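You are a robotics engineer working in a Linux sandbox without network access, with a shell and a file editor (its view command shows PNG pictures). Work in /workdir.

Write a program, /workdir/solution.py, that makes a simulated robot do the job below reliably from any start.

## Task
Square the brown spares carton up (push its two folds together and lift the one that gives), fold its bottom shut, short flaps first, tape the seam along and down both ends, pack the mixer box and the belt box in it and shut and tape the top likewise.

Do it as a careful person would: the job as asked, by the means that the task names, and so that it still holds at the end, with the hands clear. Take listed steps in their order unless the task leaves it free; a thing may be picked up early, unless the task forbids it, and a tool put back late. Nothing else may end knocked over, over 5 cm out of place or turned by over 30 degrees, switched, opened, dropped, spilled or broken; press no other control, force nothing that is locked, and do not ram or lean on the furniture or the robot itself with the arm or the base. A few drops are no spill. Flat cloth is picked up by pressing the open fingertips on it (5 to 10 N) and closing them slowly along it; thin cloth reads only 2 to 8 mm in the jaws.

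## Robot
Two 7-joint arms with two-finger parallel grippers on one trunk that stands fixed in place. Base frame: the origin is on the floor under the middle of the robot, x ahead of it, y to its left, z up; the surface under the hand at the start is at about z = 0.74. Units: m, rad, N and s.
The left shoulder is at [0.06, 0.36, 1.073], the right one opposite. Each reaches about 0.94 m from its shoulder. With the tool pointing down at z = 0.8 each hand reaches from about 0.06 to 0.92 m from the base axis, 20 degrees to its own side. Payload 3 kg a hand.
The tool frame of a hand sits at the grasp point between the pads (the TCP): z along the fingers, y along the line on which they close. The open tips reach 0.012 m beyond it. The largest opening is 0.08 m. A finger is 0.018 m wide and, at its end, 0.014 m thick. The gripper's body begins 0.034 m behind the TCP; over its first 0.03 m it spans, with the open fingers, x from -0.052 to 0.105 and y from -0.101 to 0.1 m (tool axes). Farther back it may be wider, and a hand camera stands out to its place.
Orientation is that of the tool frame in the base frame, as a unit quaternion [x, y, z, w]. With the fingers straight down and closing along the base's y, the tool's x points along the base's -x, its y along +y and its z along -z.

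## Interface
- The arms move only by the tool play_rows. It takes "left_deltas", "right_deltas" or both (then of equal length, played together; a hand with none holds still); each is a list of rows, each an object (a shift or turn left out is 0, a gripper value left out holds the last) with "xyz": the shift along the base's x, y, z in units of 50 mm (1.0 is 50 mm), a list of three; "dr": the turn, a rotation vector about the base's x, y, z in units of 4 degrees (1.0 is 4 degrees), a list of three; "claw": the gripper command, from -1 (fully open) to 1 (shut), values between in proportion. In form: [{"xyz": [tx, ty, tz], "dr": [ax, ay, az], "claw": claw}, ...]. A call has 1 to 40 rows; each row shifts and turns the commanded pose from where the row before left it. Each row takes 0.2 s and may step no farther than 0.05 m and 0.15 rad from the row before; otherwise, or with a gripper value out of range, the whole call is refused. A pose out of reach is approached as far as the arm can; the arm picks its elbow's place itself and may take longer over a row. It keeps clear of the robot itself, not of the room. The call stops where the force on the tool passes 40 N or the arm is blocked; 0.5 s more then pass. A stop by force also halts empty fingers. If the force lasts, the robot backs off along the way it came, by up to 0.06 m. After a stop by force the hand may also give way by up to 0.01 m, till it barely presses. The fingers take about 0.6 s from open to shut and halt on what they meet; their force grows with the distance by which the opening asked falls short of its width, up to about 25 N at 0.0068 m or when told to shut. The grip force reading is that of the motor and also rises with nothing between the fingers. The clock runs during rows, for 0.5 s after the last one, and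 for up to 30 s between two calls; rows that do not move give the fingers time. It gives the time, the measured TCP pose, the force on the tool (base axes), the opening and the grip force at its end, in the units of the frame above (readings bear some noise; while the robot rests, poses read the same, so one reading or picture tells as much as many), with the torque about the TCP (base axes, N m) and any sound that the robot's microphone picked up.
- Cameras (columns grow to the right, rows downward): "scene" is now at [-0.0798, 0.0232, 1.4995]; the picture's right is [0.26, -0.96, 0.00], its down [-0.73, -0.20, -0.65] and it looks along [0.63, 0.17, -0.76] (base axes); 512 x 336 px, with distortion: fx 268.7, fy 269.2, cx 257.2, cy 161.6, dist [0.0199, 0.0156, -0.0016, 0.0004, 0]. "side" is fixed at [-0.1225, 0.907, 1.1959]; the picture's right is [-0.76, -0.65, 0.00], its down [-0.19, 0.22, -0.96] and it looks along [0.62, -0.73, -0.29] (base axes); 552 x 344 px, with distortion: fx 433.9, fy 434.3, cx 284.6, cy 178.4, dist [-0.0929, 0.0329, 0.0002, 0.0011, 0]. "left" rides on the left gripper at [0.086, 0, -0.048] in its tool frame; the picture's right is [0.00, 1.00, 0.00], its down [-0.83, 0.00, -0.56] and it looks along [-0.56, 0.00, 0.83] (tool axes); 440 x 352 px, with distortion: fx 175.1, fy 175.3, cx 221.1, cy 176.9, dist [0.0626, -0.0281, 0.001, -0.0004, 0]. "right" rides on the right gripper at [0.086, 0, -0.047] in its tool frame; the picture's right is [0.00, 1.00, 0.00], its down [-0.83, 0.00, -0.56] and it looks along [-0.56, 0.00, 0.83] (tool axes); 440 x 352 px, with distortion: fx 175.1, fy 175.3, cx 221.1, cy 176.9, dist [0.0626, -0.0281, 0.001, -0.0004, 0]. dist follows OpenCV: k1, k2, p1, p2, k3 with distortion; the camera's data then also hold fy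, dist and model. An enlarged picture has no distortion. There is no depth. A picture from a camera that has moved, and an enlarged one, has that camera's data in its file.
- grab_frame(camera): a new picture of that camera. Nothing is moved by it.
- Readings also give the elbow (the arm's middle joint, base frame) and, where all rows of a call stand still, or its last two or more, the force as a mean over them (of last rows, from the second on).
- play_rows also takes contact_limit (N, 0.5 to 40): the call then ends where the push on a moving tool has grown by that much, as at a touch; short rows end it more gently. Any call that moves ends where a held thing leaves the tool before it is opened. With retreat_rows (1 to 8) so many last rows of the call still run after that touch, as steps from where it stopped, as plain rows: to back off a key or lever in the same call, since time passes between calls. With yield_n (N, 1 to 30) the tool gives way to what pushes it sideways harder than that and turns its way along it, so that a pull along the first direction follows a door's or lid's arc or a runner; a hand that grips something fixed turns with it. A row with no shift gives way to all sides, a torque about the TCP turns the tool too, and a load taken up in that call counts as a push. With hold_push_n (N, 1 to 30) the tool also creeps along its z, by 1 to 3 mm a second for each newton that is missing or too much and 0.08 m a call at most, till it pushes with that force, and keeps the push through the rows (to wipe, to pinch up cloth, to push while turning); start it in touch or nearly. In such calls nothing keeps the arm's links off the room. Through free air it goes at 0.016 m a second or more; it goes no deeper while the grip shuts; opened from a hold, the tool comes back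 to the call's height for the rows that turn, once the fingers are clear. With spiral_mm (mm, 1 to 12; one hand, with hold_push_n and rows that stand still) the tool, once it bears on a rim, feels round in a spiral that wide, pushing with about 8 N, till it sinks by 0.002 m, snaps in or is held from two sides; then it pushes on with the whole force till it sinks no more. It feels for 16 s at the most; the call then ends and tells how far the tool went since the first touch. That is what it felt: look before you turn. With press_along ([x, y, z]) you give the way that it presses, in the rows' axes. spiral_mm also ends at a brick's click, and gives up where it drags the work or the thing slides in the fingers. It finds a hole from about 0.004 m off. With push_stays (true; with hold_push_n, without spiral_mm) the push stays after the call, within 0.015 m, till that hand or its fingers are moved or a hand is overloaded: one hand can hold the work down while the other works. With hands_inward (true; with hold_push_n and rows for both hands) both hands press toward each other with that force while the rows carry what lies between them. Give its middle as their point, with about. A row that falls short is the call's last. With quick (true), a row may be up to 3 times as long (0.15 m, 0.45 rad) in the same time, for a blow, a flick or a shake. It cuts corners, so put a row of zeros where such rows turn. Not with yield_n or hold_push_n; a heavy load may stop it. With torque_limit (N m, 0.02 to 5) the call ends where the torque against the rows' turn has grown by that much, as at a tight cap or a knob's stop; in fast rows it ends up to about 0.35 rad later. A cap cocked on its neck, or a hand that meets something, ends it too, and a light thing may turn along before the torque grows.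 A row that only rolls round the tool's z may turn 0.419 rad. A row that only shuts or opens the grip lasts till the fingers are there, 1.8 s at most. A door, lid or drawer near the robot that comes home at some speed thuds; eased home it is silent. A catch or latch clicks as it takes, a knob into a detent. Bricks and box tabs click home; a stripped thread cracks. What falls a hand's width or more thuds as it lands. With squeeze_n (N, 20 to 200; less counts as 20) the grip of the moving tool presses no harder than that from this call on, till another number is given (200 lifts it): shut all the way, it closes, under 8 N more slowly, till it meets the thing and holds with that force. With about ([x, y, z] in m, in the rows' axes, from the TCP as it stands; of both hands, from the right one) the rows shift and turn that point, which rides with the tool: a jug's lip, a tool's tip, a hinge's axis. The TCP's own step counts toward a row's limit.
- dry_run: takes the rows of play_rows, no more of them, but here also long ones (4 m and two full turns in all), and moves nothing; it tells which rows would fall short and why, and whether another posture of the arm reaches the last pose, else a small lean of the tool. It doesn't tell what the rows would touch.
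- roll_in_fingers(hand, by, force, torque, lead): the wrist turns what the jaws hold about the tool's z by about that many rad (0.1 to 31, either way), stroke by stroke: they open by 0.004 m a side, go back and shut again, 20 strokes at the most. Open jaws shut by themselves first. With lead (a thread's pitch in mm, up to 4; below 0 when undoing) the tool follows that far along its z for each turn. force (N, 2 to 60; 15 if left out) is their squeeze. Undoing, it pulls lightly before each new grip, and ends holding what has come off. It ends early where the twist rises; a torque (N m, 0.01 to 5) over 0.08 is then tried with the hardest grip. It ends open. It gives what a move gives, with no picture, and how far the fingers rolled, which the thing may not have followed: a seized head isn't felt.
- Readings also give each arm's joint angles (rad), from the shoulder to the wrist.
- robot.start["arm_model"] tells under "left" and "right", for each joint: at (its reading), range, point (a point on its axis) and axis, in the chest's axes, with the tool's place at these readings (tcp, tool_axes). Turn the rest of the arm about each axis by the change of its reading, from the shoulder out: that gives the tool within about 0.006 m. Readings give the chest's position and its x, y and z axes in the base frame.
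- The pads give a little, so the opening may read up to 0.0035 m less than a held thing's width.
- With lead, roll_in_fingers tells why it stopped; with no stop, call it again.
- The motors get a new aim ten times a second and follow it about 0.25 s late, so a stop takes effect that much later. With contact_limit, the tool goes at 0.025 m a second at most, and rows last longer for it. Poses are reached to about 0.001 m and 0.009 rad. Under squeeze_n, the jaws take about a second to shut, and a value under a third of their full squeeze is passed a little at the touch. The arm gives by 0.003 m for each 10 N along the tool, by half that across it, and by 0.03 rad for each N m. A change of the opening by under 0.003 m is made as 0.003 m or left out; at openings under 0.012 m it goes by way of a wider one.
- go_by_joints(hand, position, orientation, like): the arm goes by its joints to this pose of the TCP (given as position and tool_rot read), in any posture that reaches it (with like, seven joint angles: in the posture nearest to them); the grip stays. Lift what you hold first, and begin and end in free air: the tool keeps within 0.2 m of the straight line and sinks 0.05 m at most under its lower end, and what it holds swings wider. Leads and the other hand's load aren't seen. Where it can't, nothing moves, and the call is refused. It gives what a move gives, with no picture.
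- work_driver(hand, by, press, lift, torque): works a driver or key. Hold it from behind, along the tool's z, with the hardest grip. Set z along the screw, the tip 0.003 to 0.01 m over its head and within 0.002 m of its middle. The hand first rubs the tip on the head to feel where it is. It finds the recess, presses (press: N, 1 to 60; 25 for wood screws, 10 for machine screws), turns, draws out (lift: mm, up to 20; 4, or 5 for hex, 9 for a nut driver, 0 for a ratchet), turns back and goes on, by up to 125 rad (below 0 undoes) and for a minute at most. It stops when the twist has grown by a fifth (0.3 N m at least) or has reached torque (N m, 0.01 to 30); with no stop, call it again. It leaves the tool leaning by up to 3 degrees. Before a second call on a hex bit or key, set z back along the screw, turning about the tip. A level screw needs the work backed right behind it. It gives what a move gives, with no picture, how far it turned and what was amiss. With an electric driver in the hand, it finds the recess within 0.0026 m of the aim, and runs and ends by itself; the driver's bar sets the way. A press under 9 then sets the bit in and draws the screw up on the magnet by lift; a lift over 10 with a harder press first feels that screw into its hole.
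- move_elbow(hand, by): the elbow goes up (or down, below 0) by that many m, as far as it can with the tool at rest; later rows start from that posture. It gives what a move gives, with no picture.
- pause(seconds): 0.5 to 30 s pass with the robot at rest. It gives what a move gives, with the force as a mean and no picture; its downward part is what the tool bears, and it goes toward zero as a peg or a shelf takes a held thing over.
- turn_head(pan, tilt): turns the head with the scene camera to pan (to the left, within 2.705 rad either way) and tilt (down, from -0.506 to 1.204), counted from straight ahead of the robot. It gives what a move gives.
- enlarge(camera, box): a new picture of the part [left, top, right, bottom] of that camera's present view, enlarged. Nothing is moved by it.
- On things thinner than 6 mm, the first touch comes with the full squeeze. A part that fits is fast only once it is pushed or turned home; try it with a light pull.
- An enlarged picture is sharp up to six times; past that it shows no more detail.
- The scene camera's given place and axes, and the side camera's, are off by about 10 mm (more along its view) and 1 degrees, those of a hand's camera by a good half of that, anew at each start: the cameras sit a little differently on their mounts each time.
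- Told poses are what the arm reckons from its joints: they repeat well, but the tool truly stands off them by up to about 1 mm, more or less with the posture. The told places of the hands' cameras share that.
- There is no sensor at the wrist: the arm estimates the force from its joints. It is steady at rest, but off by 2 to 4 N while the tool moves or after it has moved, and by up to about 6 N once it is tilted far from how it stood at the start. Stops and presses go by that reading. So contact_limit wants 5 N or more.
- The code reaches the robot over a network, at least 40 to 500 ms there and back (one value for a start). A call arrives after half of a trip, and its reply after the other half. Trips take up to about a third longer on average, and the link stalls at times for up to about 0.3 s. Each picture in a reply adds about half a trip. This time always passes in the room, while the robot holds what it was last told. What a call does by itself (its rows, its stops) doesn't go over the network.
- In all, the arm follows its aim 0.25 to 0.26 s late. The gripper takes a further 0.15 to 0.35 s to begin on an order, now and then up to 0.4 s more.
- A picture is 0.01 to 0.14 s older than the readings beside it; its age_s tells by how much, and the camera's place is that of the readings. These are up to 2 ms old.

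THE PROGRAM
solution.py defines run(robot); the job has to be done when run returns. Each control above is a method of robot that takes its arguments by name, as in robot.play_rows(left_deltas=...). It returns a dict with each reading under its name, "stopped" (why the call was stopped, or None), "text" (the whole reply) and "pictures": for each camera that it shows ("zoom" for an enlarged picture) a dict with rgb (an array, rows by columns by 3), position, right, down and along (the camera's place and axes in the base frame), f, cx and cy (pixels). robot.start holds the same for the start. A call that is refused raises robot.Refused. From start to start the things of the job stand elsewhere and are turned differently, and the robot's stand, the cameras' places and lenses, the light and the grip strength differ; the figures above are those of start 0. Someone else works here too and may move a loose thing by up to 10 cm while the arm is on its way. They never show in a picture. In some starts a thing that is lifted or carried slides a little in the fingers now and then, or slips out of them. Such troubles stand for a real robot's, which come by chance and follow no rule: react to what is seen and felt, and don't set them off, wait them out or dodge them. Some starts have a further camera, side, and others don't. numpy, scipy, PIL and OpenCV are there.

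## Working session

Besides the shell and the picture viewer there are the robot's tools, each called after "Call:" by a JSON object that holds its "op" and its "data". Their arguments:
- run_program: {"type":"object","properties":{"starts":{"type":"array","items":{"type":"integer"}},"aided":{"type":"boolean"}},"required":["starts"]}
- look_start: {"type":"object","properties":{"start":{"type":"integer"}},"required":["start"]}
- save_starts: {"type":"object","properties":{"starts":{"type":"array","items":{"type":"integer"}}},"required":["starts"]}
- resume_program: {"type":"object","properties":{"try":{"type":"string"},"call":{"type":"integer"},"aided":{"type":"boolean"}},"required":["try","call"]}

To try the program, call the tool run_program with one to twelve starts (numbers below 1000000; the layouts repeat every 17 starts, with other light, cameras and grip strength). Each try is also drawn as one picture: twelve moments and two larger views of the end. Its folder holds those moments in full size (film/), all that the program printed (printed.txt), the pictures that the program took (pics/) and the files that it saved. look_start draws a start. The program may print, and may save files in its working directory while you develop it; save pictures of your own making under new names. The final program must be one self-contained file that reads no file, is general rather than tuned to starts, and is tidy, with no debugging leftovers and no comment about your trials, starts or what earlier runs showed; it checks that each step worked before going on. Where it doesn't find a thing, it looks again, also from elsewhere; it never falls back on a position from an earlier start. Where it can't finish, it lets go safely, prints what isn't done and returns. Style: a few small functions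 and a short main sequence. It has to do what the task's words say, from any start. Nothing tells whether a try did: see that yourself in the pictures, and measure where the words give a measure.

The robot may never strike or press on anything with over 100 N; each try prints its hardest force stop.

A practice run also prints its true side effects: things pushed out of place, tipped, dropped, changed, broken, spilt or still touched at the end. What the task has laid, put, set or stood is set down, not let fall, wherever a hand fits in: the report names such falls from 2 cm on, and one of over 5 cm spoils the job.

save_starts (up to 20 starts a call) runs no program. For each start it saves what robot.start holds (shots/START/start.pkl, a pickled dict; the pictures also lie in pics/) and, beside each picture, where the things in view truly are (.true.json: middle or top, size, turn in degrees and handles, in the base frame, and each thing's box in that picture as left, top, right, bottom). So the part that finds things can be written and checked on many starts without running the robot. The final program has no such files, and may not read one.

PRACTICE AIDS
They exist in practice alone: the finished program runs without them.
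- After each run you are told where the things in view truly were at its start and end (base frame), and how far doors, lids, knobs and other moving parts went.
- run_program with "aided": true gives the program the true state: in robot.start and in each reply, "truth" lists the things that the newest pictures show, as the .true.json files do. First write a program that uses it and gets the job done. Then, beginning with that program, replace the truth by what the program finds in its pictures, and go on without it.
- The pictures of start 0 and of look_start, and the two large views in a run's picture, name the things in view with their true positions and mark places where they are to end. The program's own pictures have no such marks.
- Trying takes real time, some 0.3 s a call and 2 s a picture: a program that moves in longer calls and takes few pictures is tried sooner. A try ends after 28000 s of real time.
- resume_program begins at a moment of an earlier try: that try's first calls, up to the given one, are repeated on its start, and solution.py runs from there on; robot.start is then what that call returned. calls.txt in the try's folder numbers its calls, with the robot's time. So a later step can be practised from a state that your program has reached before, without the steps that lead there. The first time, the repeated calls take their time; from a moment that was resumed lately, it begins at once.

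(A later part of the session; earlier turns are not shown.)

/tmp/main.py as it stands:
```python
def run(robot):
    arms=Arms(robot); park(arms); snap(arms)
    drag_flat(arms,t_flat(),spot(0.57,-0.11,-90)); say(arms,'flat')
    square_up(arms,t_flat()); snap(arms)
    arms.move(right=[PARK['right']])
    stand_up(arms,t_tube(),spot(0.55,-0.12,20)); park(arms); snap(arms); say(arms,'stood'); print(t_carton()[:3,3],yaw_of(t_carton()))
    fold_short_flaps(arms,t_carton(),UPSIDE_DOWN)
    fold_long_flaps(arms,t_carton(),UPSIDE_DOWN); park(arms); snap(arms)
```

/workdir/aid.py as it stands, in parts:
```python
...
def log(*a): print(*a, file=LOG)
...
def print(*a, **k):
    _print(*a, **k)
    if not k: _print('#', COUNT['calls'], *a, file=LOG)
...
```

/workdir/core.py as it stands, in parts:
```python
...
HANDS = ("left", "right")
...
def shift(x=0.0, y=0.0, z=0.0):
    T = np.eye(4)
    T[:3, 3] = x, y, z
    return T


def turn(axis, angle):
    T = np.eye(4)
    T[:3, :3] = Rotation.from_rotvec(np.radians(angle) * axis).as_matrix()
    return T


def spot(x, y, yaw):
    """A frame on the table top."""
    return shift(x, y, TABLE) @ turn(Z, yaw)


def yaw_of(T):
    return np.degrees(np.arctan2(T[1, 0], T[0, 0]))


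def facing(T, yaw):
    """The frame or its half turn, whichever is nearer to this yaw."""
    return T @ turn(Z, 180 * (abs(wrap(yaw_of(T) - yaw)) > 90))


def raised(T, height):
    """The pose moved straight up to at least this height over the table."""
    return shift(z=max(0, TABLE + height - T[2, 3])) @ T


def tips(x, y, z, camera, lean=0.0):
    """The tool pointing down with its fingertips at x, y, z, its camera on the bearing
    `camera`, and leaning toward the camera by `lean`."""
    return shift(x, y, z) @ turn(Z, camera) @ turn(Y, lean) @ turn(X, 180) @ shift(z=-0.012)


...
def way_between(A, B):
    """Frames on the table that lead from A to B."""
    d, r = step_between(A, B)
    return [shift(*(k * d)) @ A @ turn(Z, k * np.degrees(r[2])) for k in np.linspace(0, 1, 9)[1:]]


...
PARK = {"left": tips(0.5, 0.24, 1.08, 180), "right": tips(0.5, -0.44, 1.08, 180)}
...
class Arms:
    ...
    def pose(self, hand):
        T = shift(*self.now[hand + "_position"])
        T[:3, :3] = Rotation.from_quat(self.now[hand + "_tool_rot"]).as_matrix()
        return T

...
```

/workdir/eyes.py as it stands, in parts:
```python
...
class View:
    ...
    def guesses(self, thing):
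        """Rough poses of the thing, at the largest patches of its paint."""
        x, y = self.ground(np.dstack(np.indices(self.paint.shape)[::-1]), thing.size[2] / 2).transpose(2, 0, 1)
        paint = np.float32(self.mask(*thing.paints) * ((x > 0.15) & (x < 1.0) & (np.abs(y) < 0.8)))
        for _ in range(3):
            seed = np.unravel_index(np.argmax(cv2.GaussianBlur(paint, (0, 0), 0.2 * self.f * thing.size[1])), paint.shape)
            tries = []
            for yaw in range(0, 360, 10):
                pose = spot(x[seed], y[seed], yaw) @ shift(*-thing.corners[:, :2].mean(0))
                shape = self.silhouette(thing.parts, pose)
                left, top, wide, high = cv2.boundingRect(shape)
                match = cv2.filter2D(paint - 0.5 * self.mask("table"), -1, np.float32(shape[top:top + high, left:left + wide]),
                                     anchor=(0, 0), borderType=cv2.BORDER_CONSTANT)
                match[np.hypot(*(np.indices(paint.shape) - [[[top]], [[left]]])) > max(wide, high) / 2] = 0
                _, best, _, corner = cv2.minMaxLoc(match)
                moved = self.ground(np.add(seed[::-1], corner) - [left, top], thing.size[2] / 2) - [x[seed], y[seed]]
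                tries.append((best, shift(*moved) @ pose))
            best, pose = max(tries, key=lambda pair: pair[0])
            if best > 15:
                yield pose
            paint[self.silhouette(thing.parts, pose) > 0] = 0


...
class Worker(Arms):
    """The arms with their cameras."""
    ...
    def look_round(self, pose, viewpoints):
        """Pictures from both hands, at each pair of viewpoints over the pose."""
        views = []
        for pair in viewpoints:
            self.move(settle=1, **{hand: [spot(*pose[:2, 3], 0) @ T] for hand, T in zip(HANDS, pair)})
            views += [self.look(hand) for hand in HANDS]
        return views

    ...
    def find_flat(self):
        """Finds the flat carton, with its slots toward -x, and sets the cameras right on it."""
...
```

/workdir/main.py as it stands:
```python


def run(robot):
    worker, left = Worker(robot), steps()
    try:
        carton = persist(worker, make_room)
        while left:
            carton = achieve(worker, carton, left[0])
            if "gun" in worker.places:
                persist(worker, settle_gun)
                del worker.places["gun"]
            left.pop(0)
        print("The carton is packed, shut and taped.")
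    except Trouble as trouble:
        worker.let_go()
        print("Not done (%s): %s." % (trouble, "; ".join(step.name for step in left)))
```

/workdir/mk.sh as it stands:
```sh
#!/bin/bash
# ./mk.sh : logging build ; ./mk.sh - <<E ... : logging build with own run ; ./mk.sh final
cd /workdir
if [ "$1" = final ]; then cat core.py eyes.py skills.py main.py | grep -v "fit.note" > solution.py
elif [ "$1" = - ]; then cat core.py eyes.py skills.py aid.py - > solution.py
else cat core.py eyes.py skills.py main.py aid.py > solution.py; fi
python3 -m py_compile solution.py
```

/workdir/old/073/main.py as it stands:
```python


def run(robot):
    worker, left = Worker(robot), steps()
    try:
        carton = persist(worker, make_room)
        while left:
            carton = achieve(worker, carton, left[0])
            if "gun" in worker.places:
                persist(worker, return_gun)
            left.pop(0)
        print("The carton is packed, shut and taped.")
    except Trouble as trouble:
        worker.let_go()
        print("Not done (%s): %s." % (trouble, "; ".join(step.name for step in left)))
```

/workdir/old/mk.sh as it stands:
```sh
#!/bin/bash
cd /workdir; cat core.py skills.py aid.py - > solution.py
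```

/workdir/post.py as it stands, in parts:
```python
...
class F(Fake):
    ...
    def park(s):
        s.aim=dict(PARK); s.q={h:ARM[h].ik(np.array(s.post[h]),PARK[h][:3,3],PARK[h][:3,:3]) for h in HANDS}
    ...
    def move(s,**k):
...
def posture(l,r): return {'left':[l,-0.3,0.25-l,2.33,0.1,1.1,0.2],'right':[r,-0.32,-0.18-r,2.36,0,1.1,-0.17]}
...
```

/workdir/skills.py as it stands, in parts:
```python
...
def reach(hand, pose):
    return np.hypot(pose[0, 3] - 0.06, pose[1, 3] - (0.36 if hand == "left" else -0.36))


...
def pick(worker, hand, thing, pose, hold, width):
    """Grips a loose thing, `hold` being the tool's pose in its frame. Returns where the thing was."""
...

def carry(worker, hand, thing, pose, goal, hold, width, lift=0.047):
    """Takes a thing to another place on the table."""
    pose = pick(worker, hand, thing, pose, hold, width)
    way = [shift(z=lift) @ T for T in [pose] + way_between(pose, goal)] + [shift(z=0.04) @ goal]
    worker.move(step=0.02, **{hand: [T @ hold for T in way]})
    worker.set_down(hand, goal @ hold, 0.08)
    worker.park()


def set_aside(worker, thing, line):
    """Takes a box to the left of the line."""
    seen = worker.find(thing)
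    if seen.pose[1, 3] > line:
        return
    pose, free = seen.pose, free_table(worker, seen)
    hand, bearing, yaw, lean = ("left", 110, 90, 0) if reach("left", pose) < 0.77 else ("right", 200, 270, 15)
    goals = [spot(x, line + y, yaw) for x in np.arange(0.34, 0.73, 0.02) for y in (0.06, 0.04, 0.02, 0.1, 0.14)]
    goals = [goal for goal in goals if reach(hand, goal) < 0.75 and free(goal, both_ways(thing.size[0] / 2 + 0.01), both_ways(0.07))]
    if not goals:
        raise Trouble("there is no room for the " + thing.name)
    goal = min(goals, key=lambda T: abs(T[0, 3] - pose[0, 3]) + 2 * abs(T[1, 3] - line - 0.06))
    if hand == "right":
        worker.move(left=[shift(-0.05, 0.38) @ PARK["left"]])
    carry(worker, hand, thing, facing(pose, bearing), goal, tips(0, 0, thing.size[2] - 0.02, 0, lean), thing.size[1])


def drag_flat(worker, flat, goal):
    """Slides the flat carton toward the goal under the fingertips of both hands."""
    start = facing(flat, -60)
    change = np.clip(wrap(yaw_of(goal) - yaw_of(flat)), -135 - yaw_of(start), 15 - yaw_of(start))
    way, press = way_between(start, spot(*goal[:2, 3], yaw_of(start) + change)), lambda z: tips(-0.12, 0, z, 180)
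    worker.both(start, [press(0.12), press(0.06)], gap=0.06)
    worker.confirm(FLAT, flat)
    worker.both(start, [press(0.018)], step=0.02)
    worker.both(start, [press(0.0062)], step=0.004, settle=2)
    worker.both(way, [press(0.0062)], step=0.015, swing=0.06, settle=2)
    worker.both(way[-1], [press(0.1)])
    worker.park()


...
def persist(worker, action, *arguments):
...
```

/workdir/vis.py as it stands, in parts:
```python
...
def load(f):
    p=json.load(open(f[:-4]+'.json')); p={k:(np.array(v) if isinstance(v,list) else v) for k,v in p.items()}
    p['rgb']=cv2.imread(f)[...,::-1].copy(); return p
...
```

```bash
cd /workdir && ls shots | tr '\n' ' '; cat kin.py; python3 - <<'E'
import json,glob
for s in range(17):
    f=[f for d in (s,s+17) for f in glob.glob('shots/%d/**/*scene*.true.json'%d,recursive=True)]
    print(s,len(f),end='; ')
E
```

```text
0 1 10 11 12 13 14 15 16 2 3 4 5 6 7 8 9 import pickle,numpy as np
from scipy.spatial.transform import Rotation as Rot
S=pickle.load(open('/workdir/shots/1/start.pkl','rb')); CH=np.array([0,0,1.073])
class Arm:
    def __init__(s,h):
        m=S['arm_model'][h]; s.at=np.array(m['at']); s.lim=np.array(m['range']); s.pt=np.array(m['point'])+CH; s.ax=np.array(m['axis']); s.ax/=np.linalg.norm(s.ax,axis=1)[:,None]
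        s.tcp=np.array(m['tcp'])+CH; s.R=Rot.from_matrix(np.array(m['tool_axes']).T).as_matrix(); s.home=s.at.copy()
    def fk(s,q):
        R=np.eye(3); t=np.zeros(3); P=[];A=[]
        Q=Rot.from_rotvec(s.ax*(q-s.at)[:,None]).as_matrix()
        for i in range(7):
            P.append(R@s.pt[i]+t); A.append(R@s.ax[i]); t=t+R@(s.pt[i]-Q[i]@s.pt[i]); R=R@Q[i]
        return R@s.tcp+t,R@s.R,np.array(P),np.array(A)
    def ik(s,q,p,R,it=12,null=0.0):
        q=q.copy()
        for _ in range(it):
            p0,R0,P,A=s.fk(q); e=np.r_[p-p0,Rot.from_matrix(R@R0.T).as_rotvec()]
            J=np.vstack([np.cross(A,p0-P).T,A.T]); Ji=J.T@np.linalg.inv(J@J.T+1e-5*np.eye(6))
            g=np.exp(-(q-s.lim[:,0])/0.25)-np.exp(-(s.lim[:,1]-q)/0.25)
            q=q+Ji@e+null*(np.eye(7)-Ji@J)@np.clip(g,-1,1)
            if np.abs(e).max()<1e-4 and not null: break
        return q
    def follow(s,q,W,null=0.0):
        out=[]; p0,R0=s.fk(q)[:2]
        for p,R in W:
            rv=Rot.from_matrix(R@R0.T).as_rotvec(); k=int(max(1,np.linalg.norm(p-p0)/0.04,np.linalg.norm(rv)/0.13))
            for f in np.arange(1,k+1)/k: q=s.ik(q,p0+f*(p-p0),Rot.from_rotvec(rv*f).as_matrix()@R0,3,null)
            q=s.ik(q,p,R); out.append(q); p0,R0=p,R
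        return np.array(out)
    def margin(s,Q):
        m=np.minimum(Q-s.lim[:,0],s.lim[:,1]-Q); i=np.unravel_index(m.argmin(),m.shape); return '%5.2f(j%d,w%d)'%(m.min(),i[1]+1,i[0])
0 1; 1 1; 2 1; 3 1; 4 1; 5 1; 6 1; 7 1; 8 1; 9 1; 10 1; 11 1; 12 1; 13 1; 14 1; 15 1; 16 1; 
```

```bash
cd /workdir && cat > t2.py <<'E'
"""offline: make_room moves and pick-ups in all 17 layouts"""
from post import *
import json,glob
def truth(s):
    T={}
    for f in glob.glob('shots/%d/**/*.true.json'%s,recursive=True):
        J=json.load(open(f)); J=J if isinstance(J,list) else J.get('things',J)
        for t in J: T[t['name']]=t
    return T
class G(F):
    def look(s,*a): pass
    def look_round(s,pose,v): return RR.Worker.look_round(s,pose,v)
    def sightings(s,thing): yield thing,s.flat,None
class Stop(Exception): pass
def res(w): return ' '.join('%5.2fj%d e%.2f'%(*w.worst[h][:2],w.el[h]) if w.worst[h][0]<9 else '      -      ' for h in HANDS)
def one(a):
    s,post=a; T=truth(s); c=T['brown spares carton']; flat=spot(*c['centre'][:2],c['yaw'])@shift(.075); g=T['red tape gun']; gun=spot(*g['handles'][0][:2],g['yaw']); out='%2d flat %.2f %.2f'%(s,*flat[:2,3])
    w=G(post); w.flat=flat
    try: RR.Worker.find_flat(w)
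    except Exception as e: pass
    out+=' | look '+res(w)
    w=G(post); RR.drag_flat(w,flat,spot(.55,-.13,-90)); out+=' | drag '+res(w)
    w=G(post); RR.pick(w,'right',RR.GUN,gun,RR.GUN_HOLD,0); w.move(right=[raised(w.aim['right'],.26),PARK['right']]); 
    for n,th in (('mixer box',RR.MIXER),('belt box',RR.BELT)):
        b=T[n]; P=spot(*b['centre'][:2],b['yaw'])
        if RR.reach('left',P)<.77: w.park(); RR.carry(w,'left',th,facing(P,110),spot(max(.34,P[0,3]),.24,90),tips(0,0,.018,0),0)
    return out+' | picks '+res(w)
if __name__=='__main__':
    with Pool() as p:
        for l,r in eval(sys.argv[1]):
            print(l,r)
            for x in p.map(one,[(s,posture(l,r)) for s in eval(sys.argv[2])]): print(x)
E
timeout 500 python3 t2.py "[(.39,-.24)]" "range(17)";  timeout 500 python3 t2.py "[(.39,0),(.39,-.12),(.39,-.4)]" "[11,14,16]"
```

```text
0.39 -0.24
0.39 0multiprocessing.pool.RemoteTraceback: 
"""
Traceback (most recent call last):
  File "/workdir/t2.py", line 17, in one
    s,post=a; T=truth(s); c=T['brown spares carton']; flat=spot(*c['centre'][:2],c['yaw'])@shift(.075); g=T['red tape gun']; gun=spot(*g['handles'][0][:2],g['yaw']); out='%2d flat %.2f %.2f'%(s,*flat[:2,3])
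                                                                                                          ~^^^^^^^^^^^^^^^^
KeyError: 'red tape gun'
"""

The above exception was the direct cause of the following exception:

Traceback (most recent call last):
  File "/workdir/t2.py", line 32, in <module>
    for x in p.map(one,[(s,posture(l,r)) for s in eval(sys.argv[2])]): print(x)
             ~~~~~^^^^^^^^^^^^^^^^^^^^^^^^^^^^^^^^^^^^^^^^^^^^^^^^^^^
KeyError: 'red tape gun'
multiprocessing.pool.RemoteTraceback: 
"""
Traceback (most recent call last):
  File "/workdir/t2.py", line 17, in one
    s,post=a; T=truth(s); c=T['brown spares carton']; flat=spot(*c['centre'][:2],c['yaw'])@shift(.075); g=T['red tape gun']; gun=spot(*g['handles'][0][:2],g['yaw']); out='%2d flat %.2f %.2f'%(s,*flat[:2,3])
                            ~^^^^^^^^^^^^^^^^^^^^^^^
KeyError: 'brown spares carton'
"""

The above exception was the direct cause of the following exception:

Traceback (most recent call last):
  File "/workdir/t2.py", line 32, in <module>
    for x in p.map(one,[(s,posture(l,r)) for s in eval(sys.argv[2])]): print(x)
             ~~~~~^^^^^^^^^^^^^^^^^^^^^^^^^^^^^^^^^^^^^^^^^^^^^^^^^^^
KeyError: 'brown spares carton'
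```

```bash
cd /workdir && python3 - <<'E'
import re
s=open('t2.py').read()
s=re.sub(r'def truth.*?class G','''def truth(s):
    T={}
    for f in sorted(glob.glob('runs/0[678]*_start*/log.txt'),reverse=True):
        if f[5:8] not in ('069','071','073','084') or int(re.search(r'start(\\\\d+)',f).group(1))%17!=s: continue
        for m in re.finditer(r'fit (flat carton|tape gun|mixer box|belt box) s OK \\\\[ *(\\\\S+) +(\\\\S+) *\\\\] (\\\\S+)',open(f).read()):
            T.setdefault(m.group(1),spot(*map(float,m.group(2,3,4))))
    return T
class G''',s,flags=re.S).replace('import json,glob','import re,glob')
s=re.sub(r"c=T\['brown.*?; out=","flat=T['flat carton']; gun=T['tape gun']; out=",s).replace("b=T[n]; P=spot(*b['centre'][:2],b['yaw'])","P=T[n]")
open('t2.py','w').write(s)
E
timeout 500 python3 t2.py "[(.39,-.24)]" "range(17)" 2>&1 | tail -18;  timeout 500 python3 t2.py "[(.39,0),(.39,-.12),(.39,-.4)]" "[11,14,16]" 2>&1 | tail -12
```

```text
0.39 -0.24
 0 flat 0.66 -0.02 | look  0.96j4 e0.40  0.90j4 e0.42 | drag  0.97j4 e0.40  0.43j4 e0.45 | picks  0.26j4 e0.41  0.48j4 e0.36
 1 flat 0.58 -0.11 | look  0.88j4 e0.37  0.57j4 e0.39 | drag  0.99j2 e0.40  0.65j4 e0.46 | picks  0.69j4 e0.41  0.68j4 e0.37
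 2 flat 0.66 -0.07 | look  1.02j4 e0.39  0.84j4 e0.42 | drag  0.93j2 e0.40  0.65j4 e0.46 | picks  0.40j4 e0.39  0.68j4 e0.37
 3 flat 0.55 -0.20 | look  0.99j4 e0.35  0.42j4 e0.38 | drag  0.84j2 e0.40  0.47j4 e0.43 | picks  0.48j4 e0.38  0.68j4 e0.38
 4 flat 0.62 -0.20 | look  0.90j4 e0.36  0.66j4 e0.42 | drag  0.84j2 e0.40  0.64j4 e0.45 | picks  0.51j4 e0.38  0.68j4 e0.37
 5 flat 0.69 -0.18 | look  0.63j4 e0.39  0.90j4 e0.45 | drag  0.73j2 e0.41  0.64j4 e0.45 | picks  0.65j4 e0.40  0.68j4 e0.37
 6 flat 0.58 -0.21 | look  1.06j4 e0.36  0.53j4 e0.40 | drag  0.84j2 e0.41  0.64j4 e0.45 | picks  0.44j4 e0.37  0.68j4 e0.37
 7 flat 0.55 -0.19 | look  0.98j4 e0.36  0.44j4 e0.38 | drag  0.98j2 e0.38  0.64j4 e0.44 | picks  0.22j4 e0.36  0.57j4 e0.38
 8 flat 0.68 -0.03 | look  1.05j4 e0.40  0.95j4 e0.43 | drag  0.97j2 e0.41  0.65j4 e0.46 | picks  0.57j4 e0.40  0.68j4 e0.37
 9 flat 0.44 -0.14 | look  0.58j4 e0.36  0.13j4 e0.33 | drag  0.72j4 e0.36  0.35j4 e0.41 | picks  0.42j4 e0.39  0.49j4 e0.37
10 flat 0.55 -0.22 | look  1.05j4 e0.35  0.42j4 e0.38 | drag  0.90j2 e0.39  0.62j4 e0.45 | picks  0.60j4 e0.40  0.68j4 e0.38
11 flat 0.37 -0.13 | look  0.41j4 e0.37 -0.03j4 e0.35 | drag  0.53j4 e0.35  0.17j4 e0.38 | picks  0.44j4 e0.38  0.68j4 e0.37
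12 flat 0.53 -0.22 | look  1.00j4 e0.35  0.36j4 e0.37 | drag  0.92j2 e0.39  0.53j4 e0.45 | picks  0.11j4 e0.36  0.68j4 e0.37
13 flat 0.61 -0.23 | look  0.88j4 e0.36  0.62j4 e0.42 | drag  0.79j2 e0.41  0.64j4 e0.45 | picks  0.92j2 e0.42  0.68j4 e0.37
14 flat 0.37 -0.19 | look  0.58j4 e0.35 -0.08j4 e0.33 | drag  0.77j4 e0.34  0.01j4 e0.38 | picks  0.03j4 e0.35  0.38j4 e0.38
15 flat 0.62 -0.14 | look  1.06j4 e0.37  0.68j4 e0.41 | drag  0.73j2 e0.40  0.65j4 e0.46 | picks  0.48j4 e0.39  0.68j4 e0.38
16 flat 0.40 -0.19 | look  0.62j4 e0.35  0.01j4 e0.32 | drag  0.93j4 e0.36  0.01j4 e0.38 | picks  0.03j4 e0.37  0.19j4 e0.35
0.39 0
11 flat 0.37 -0.13 | look  0.41j4 e0.37 -0.04j4 e0.39 | drag  0.53j4 e0.35  0.17j4 e0.40 | picks  0.44j4 e0.38  0.68j4 e0.40
14 flat 0.37 -0.19 | look  0.58j4 e0.35 -0.08j4 e0.37 | drag  0.77j4 e0.34  0.01j4 e0.41 | picks  0.03j4 e0.35  0.38j4 e0.40
16 flat 0.40 -0.19 | look  0.62j4 e0.35  0.00j4 e0.36 | drag  0.93j4 e0.36  0.02j4 e0.40 | picks  0.03j4 e0.37  0.19j4 e0.38
0.39 -0.12
11 flat 0.37 -0.13 | look  0.41j4 e0.37 -0.04j4 e0.37 | drag  0.53j4 e0.35  0.17j4 e0.39 | picks  0.44j4 e0.38  0.68j4 e0.39
14 flat 0.37 -0.19 | look  0.58j4 e0.35 -0.08j4 e0.35 | drag  0.77j4 e0.34  0.01j4 e0.40 | picks  0.03j4 e0.35  0.38j4 e0.39
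16 flat 0.40 -0.19 | look  0.62j4 e0.35  0.00j4 e0.34 | drag  0.93j4 e0.36  0.01j4 e0.39 | picks  0.03j4 e0.37  0.19j4 e0.36
0.39 -0.4
11 flat 0.37 -0.13 | look  0.41j4 e0.37 -0.03j4 e0.32 | drag  0.53j4 e0.35  0.17j4 e0.38 | picks  0.44j4 e0.38  0.68j4 e0.36
14 flat 0.37 -0.19 | look  0.58j4 e0.35 -0.07j4 e0.30 | drag  0.77j4 e0.34  0.01j4 e0.37 | picks  0.03j4 e0.35  0.38j4 e0.36
16 flat 0.40 -0.19 | look  0.62j4 e0.35  0.01j4 e0.30 | drag  0.93j4 e0.36  0.02j4 e0.36 | picks  0.03j4 e0.37  0.19j4 e0.33
```

```bash
cd /workdir && python3 - <<'E'
s=open('eyes.py').read()
s=s.replace('''at each pair of viewpoints over the pose."""
        views = []
        for pair in viewpoints:
            self.move(settle=1, **{hand: [spot(*pose[:2, 3], 0) @ T] for hand, T in zip(HANDS, pair)})''','''at each pair of viewpoints over the pose, or as near as the arms fold."""
        views, middle = [], spot(max(0.47, pose[0, 3]), pose[1, 3], 0)
        for pair in viewpoints:
            self.move(settle=1, **{hand: [middle @ T] for hand, T in zip(HANDS, pair)})''')
open('eyes.py','w').write(s)
s=open('skills.py').read()
s=s.replace('''    goals = [spot(x, line + y, yaw) for x in np.arange(0.34, 0.73, 0.02)''','''    pose = facing(pose, bearing)
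    if reach(hand, pose) < 0.4:
        lean = 15 * np.sign(reach(hand, pose @ shift(0.01)) - reach(hand, pose))
    goals = [spot(x, line + y, yaw) for x in np.arange(0.4, 0.75, 0.02)''')
s=s.replace('carry(worker, hand, thing, facing(pose, bearing), goal,','carry(worker, hand, thing, pose, goal,')
s=s.replace('''    way, press = way_between(start, spot(*goal[:2, 3], yaw_of(start) + change)), lambda z: tips(-0.12, 0, z, 180)
''','''    middle = shift(0, np.clip(0.45 - flat[0, 3], 0, 0.055)) @ turn(Y, -0.5)
    way = [T @ middle for T in way_between(start, spot(*goal[:2, 3], yaw_of(start) + change))]
    start, press = start @ middle, lambda z: tips(-0.12, 0, z, 180)
''').replace('press(0.0062)','press(0.0072)')
open('skills.py','w').write(s)
s=open('t2.py').read()
s=s.replace("if RR.reach('left',P)<.77: w.park(); RR.carry(w,'left',th,facing(P,110),spot(max(.34,P[0,3]),.24,90),tips(0,0,.018,0),0)","w.park(); w.things={th:P}; RR.free_table=lambda *a: lambda *b: True; RR.set_aside(w,th,.18)")
open('t2.py','w').write(s)
E
timeout 500 python3 t2.py "[(.36,-.22)]" "[0,7,9,11,12,13,14,16]" 2>&1 | tail -18
```

```text
0.36 -0.22
 0 flat 0.66 -0.02 | look  0.96j4 e0.40  0.90j4 e0.42 | drag  0.97j4 e0.40  0.45j4 e0.45 | picks       -        0.48j4 e0.37
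 7 flat 0.55 -0.19 | look  0.98j4 e0.36  0.44j4 e0.38 | drag  0.99j2 e0.39  0.65j4 e0.44 | picks  0.20j4 e0.36  0.57j4 e0.38
 9 flat 0.44 -0.14 | look  0.64j4 e0.36  0.21j4 e0.34 | drag  0.73j4 e0.36  0.38j4 e0.41 | picks  0.44j4 e0.39  0.49j4 e0.38
11 flat 0.37 -0.13 | look  0.61j4 e0.36  0.22j4 e0.34 | drag  0.61j4 e0.36  0.34j4 e0.40 | picks  0.63j4 e0.38  0.68j4 e0.38
12 flat 0.53 -0.22 | look  1.00j4 e0.35  0.36j4 e0.37 | drag  0.92j2 e0.39  0.54j4 e0.44 | picks  0.20j4 e0.36  0.68j4 e0.38
13 flat 0.61 -0.23 | look  0.88j4 e0.36  0.62j4 e0.42 | drag  0.80j2 e0.41  0.65j4 e0.45 | picks  0.75j4 e0.42  0.66j2 e0.37
14 flat 0.37 -0.19 | look  0.78j4 e0.35  0.19j4 e0.34 | drag  0.90j4 e0.36  0.18j4 e0.40 | picks  0.28j4 e0.36  0.38j4 e0.38
16 flat 0.40 -0.19 | look  0.76j4 e0.35  0.19j4 e0.34 | drag  0.94j2 e0.38  0.15j4 e0.39 | picks  0.24j4 e0.38  0.19j4 e0.35
```

```bash
cd /workdir && python3 - <<'E'
s=open('eyes.py').read()
s=s.replace('''        for _ in range(3):
            seed =''','''        for _ in range(3):
            if not paint.any():
                return
            seed =''')
open('eyes.py','w').write(s)
E
./mk.sh final; python3 - <<'E'
import ast,re,collections
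src=open('/workdir/solution.py').read(); t=ast.parse(src)
names=collections.Counter(n.id for n in ast.walk(t) if isinstance(n,ast.Name))+collections.Counter(n.attr for n in ast.walk(t) if isinstance(n,ast.Attribute))
for n in ast.walk(t):
    if isinstance(n,(ast.FunctionDef,ast.ClassDef)) and not names[n.name] and not n.name.startswith('__'): print('unused def',n.name)
    if isinstance(n,ast.alias) and not names[(n.asname or n.name)]: print('unused import',n.name)
    if isinstance(n,ast.FunctionDef):
        loads={m.id for m in ast.walk(n) if isinstance(m,ast.Name) and isinstance(m.ctx,ast.Load)}
        for m in ast.walk(n):
            if isinstance(m,ast.Name) and isinstance(m.ctx,ast.Store) and m.id not in loads and m.id!='_': print('unused local',n.name,m.id)
        for a in n.args.args:
            if a.arg not in loads and a.arg!='self': print('unused arg',n.name,a.arg)
print([k for k,v in names.items() if v==1 and k.isupper()])
print(len(src.split('\n')),max(map(len,src.split('\n'))), re.findall(r'open\(|truth|savez|imwrite',src))
E
sed -n '/^# The job/,$p' solution.py | head -36
```

```text
unused def run
['BORDER_CONSTANT', 'MORPH_GRADIENT']
1035 133 []
# The job

# A mark is (cameras, part of the carton, paint, least share). A step in one go is done anew after any trouble.
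Step = namedtuple("Step", "name action result marks in_one_go", defaults=[(), False])


def persist(worker, action, *arguments):
    for tries_left in (2, 1, 0):
        try:
            return action(worker, *arguments)
        except Trouble as trouble:
            print("Trouble:", trouble)
            worker.let_go()
            if not tries_left:
                raise


def achieve(worker, carton, step):
    """Does the step till the carton is seen to be as it should."""
    for _ in range(6):
        either, counts = (step.result, carton.thing), True
        try:
            step.action(worker, carton)
            worker.park()
        except Trouble as trouble:
            print("Trouble:", trouble)
            worker.let_go()
            either, counts = either if step.marks else either[::-1], not step.in_one_go
        carton = persist(worker, Worker.find_carton, *either)
        if counts and carton.thing is step.result and all(showing(carton, *mark) > share for *mark, share in step.marks):
            return carton
    raise Trouble("it keeps failing")


def shutting(end, rim, long):
    """The steps that shut one end, its long flaps standing at the angle `long`."""
```

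```bash
cd /workdir && python3 - <<'E'
s=open('skills.py').read()
s=s.replace('''def persist(worker, action, *arguments):
''','''def persist(worker, action, *arguments):
    """Gives an action three tries."""
''')
open('skills.py','w').write(s)
E
./mk.sh final; mkdir -p old/085 && cp core.py eyes.py skills.py main.py solution.py old/085/
```

```text
(no output)
```

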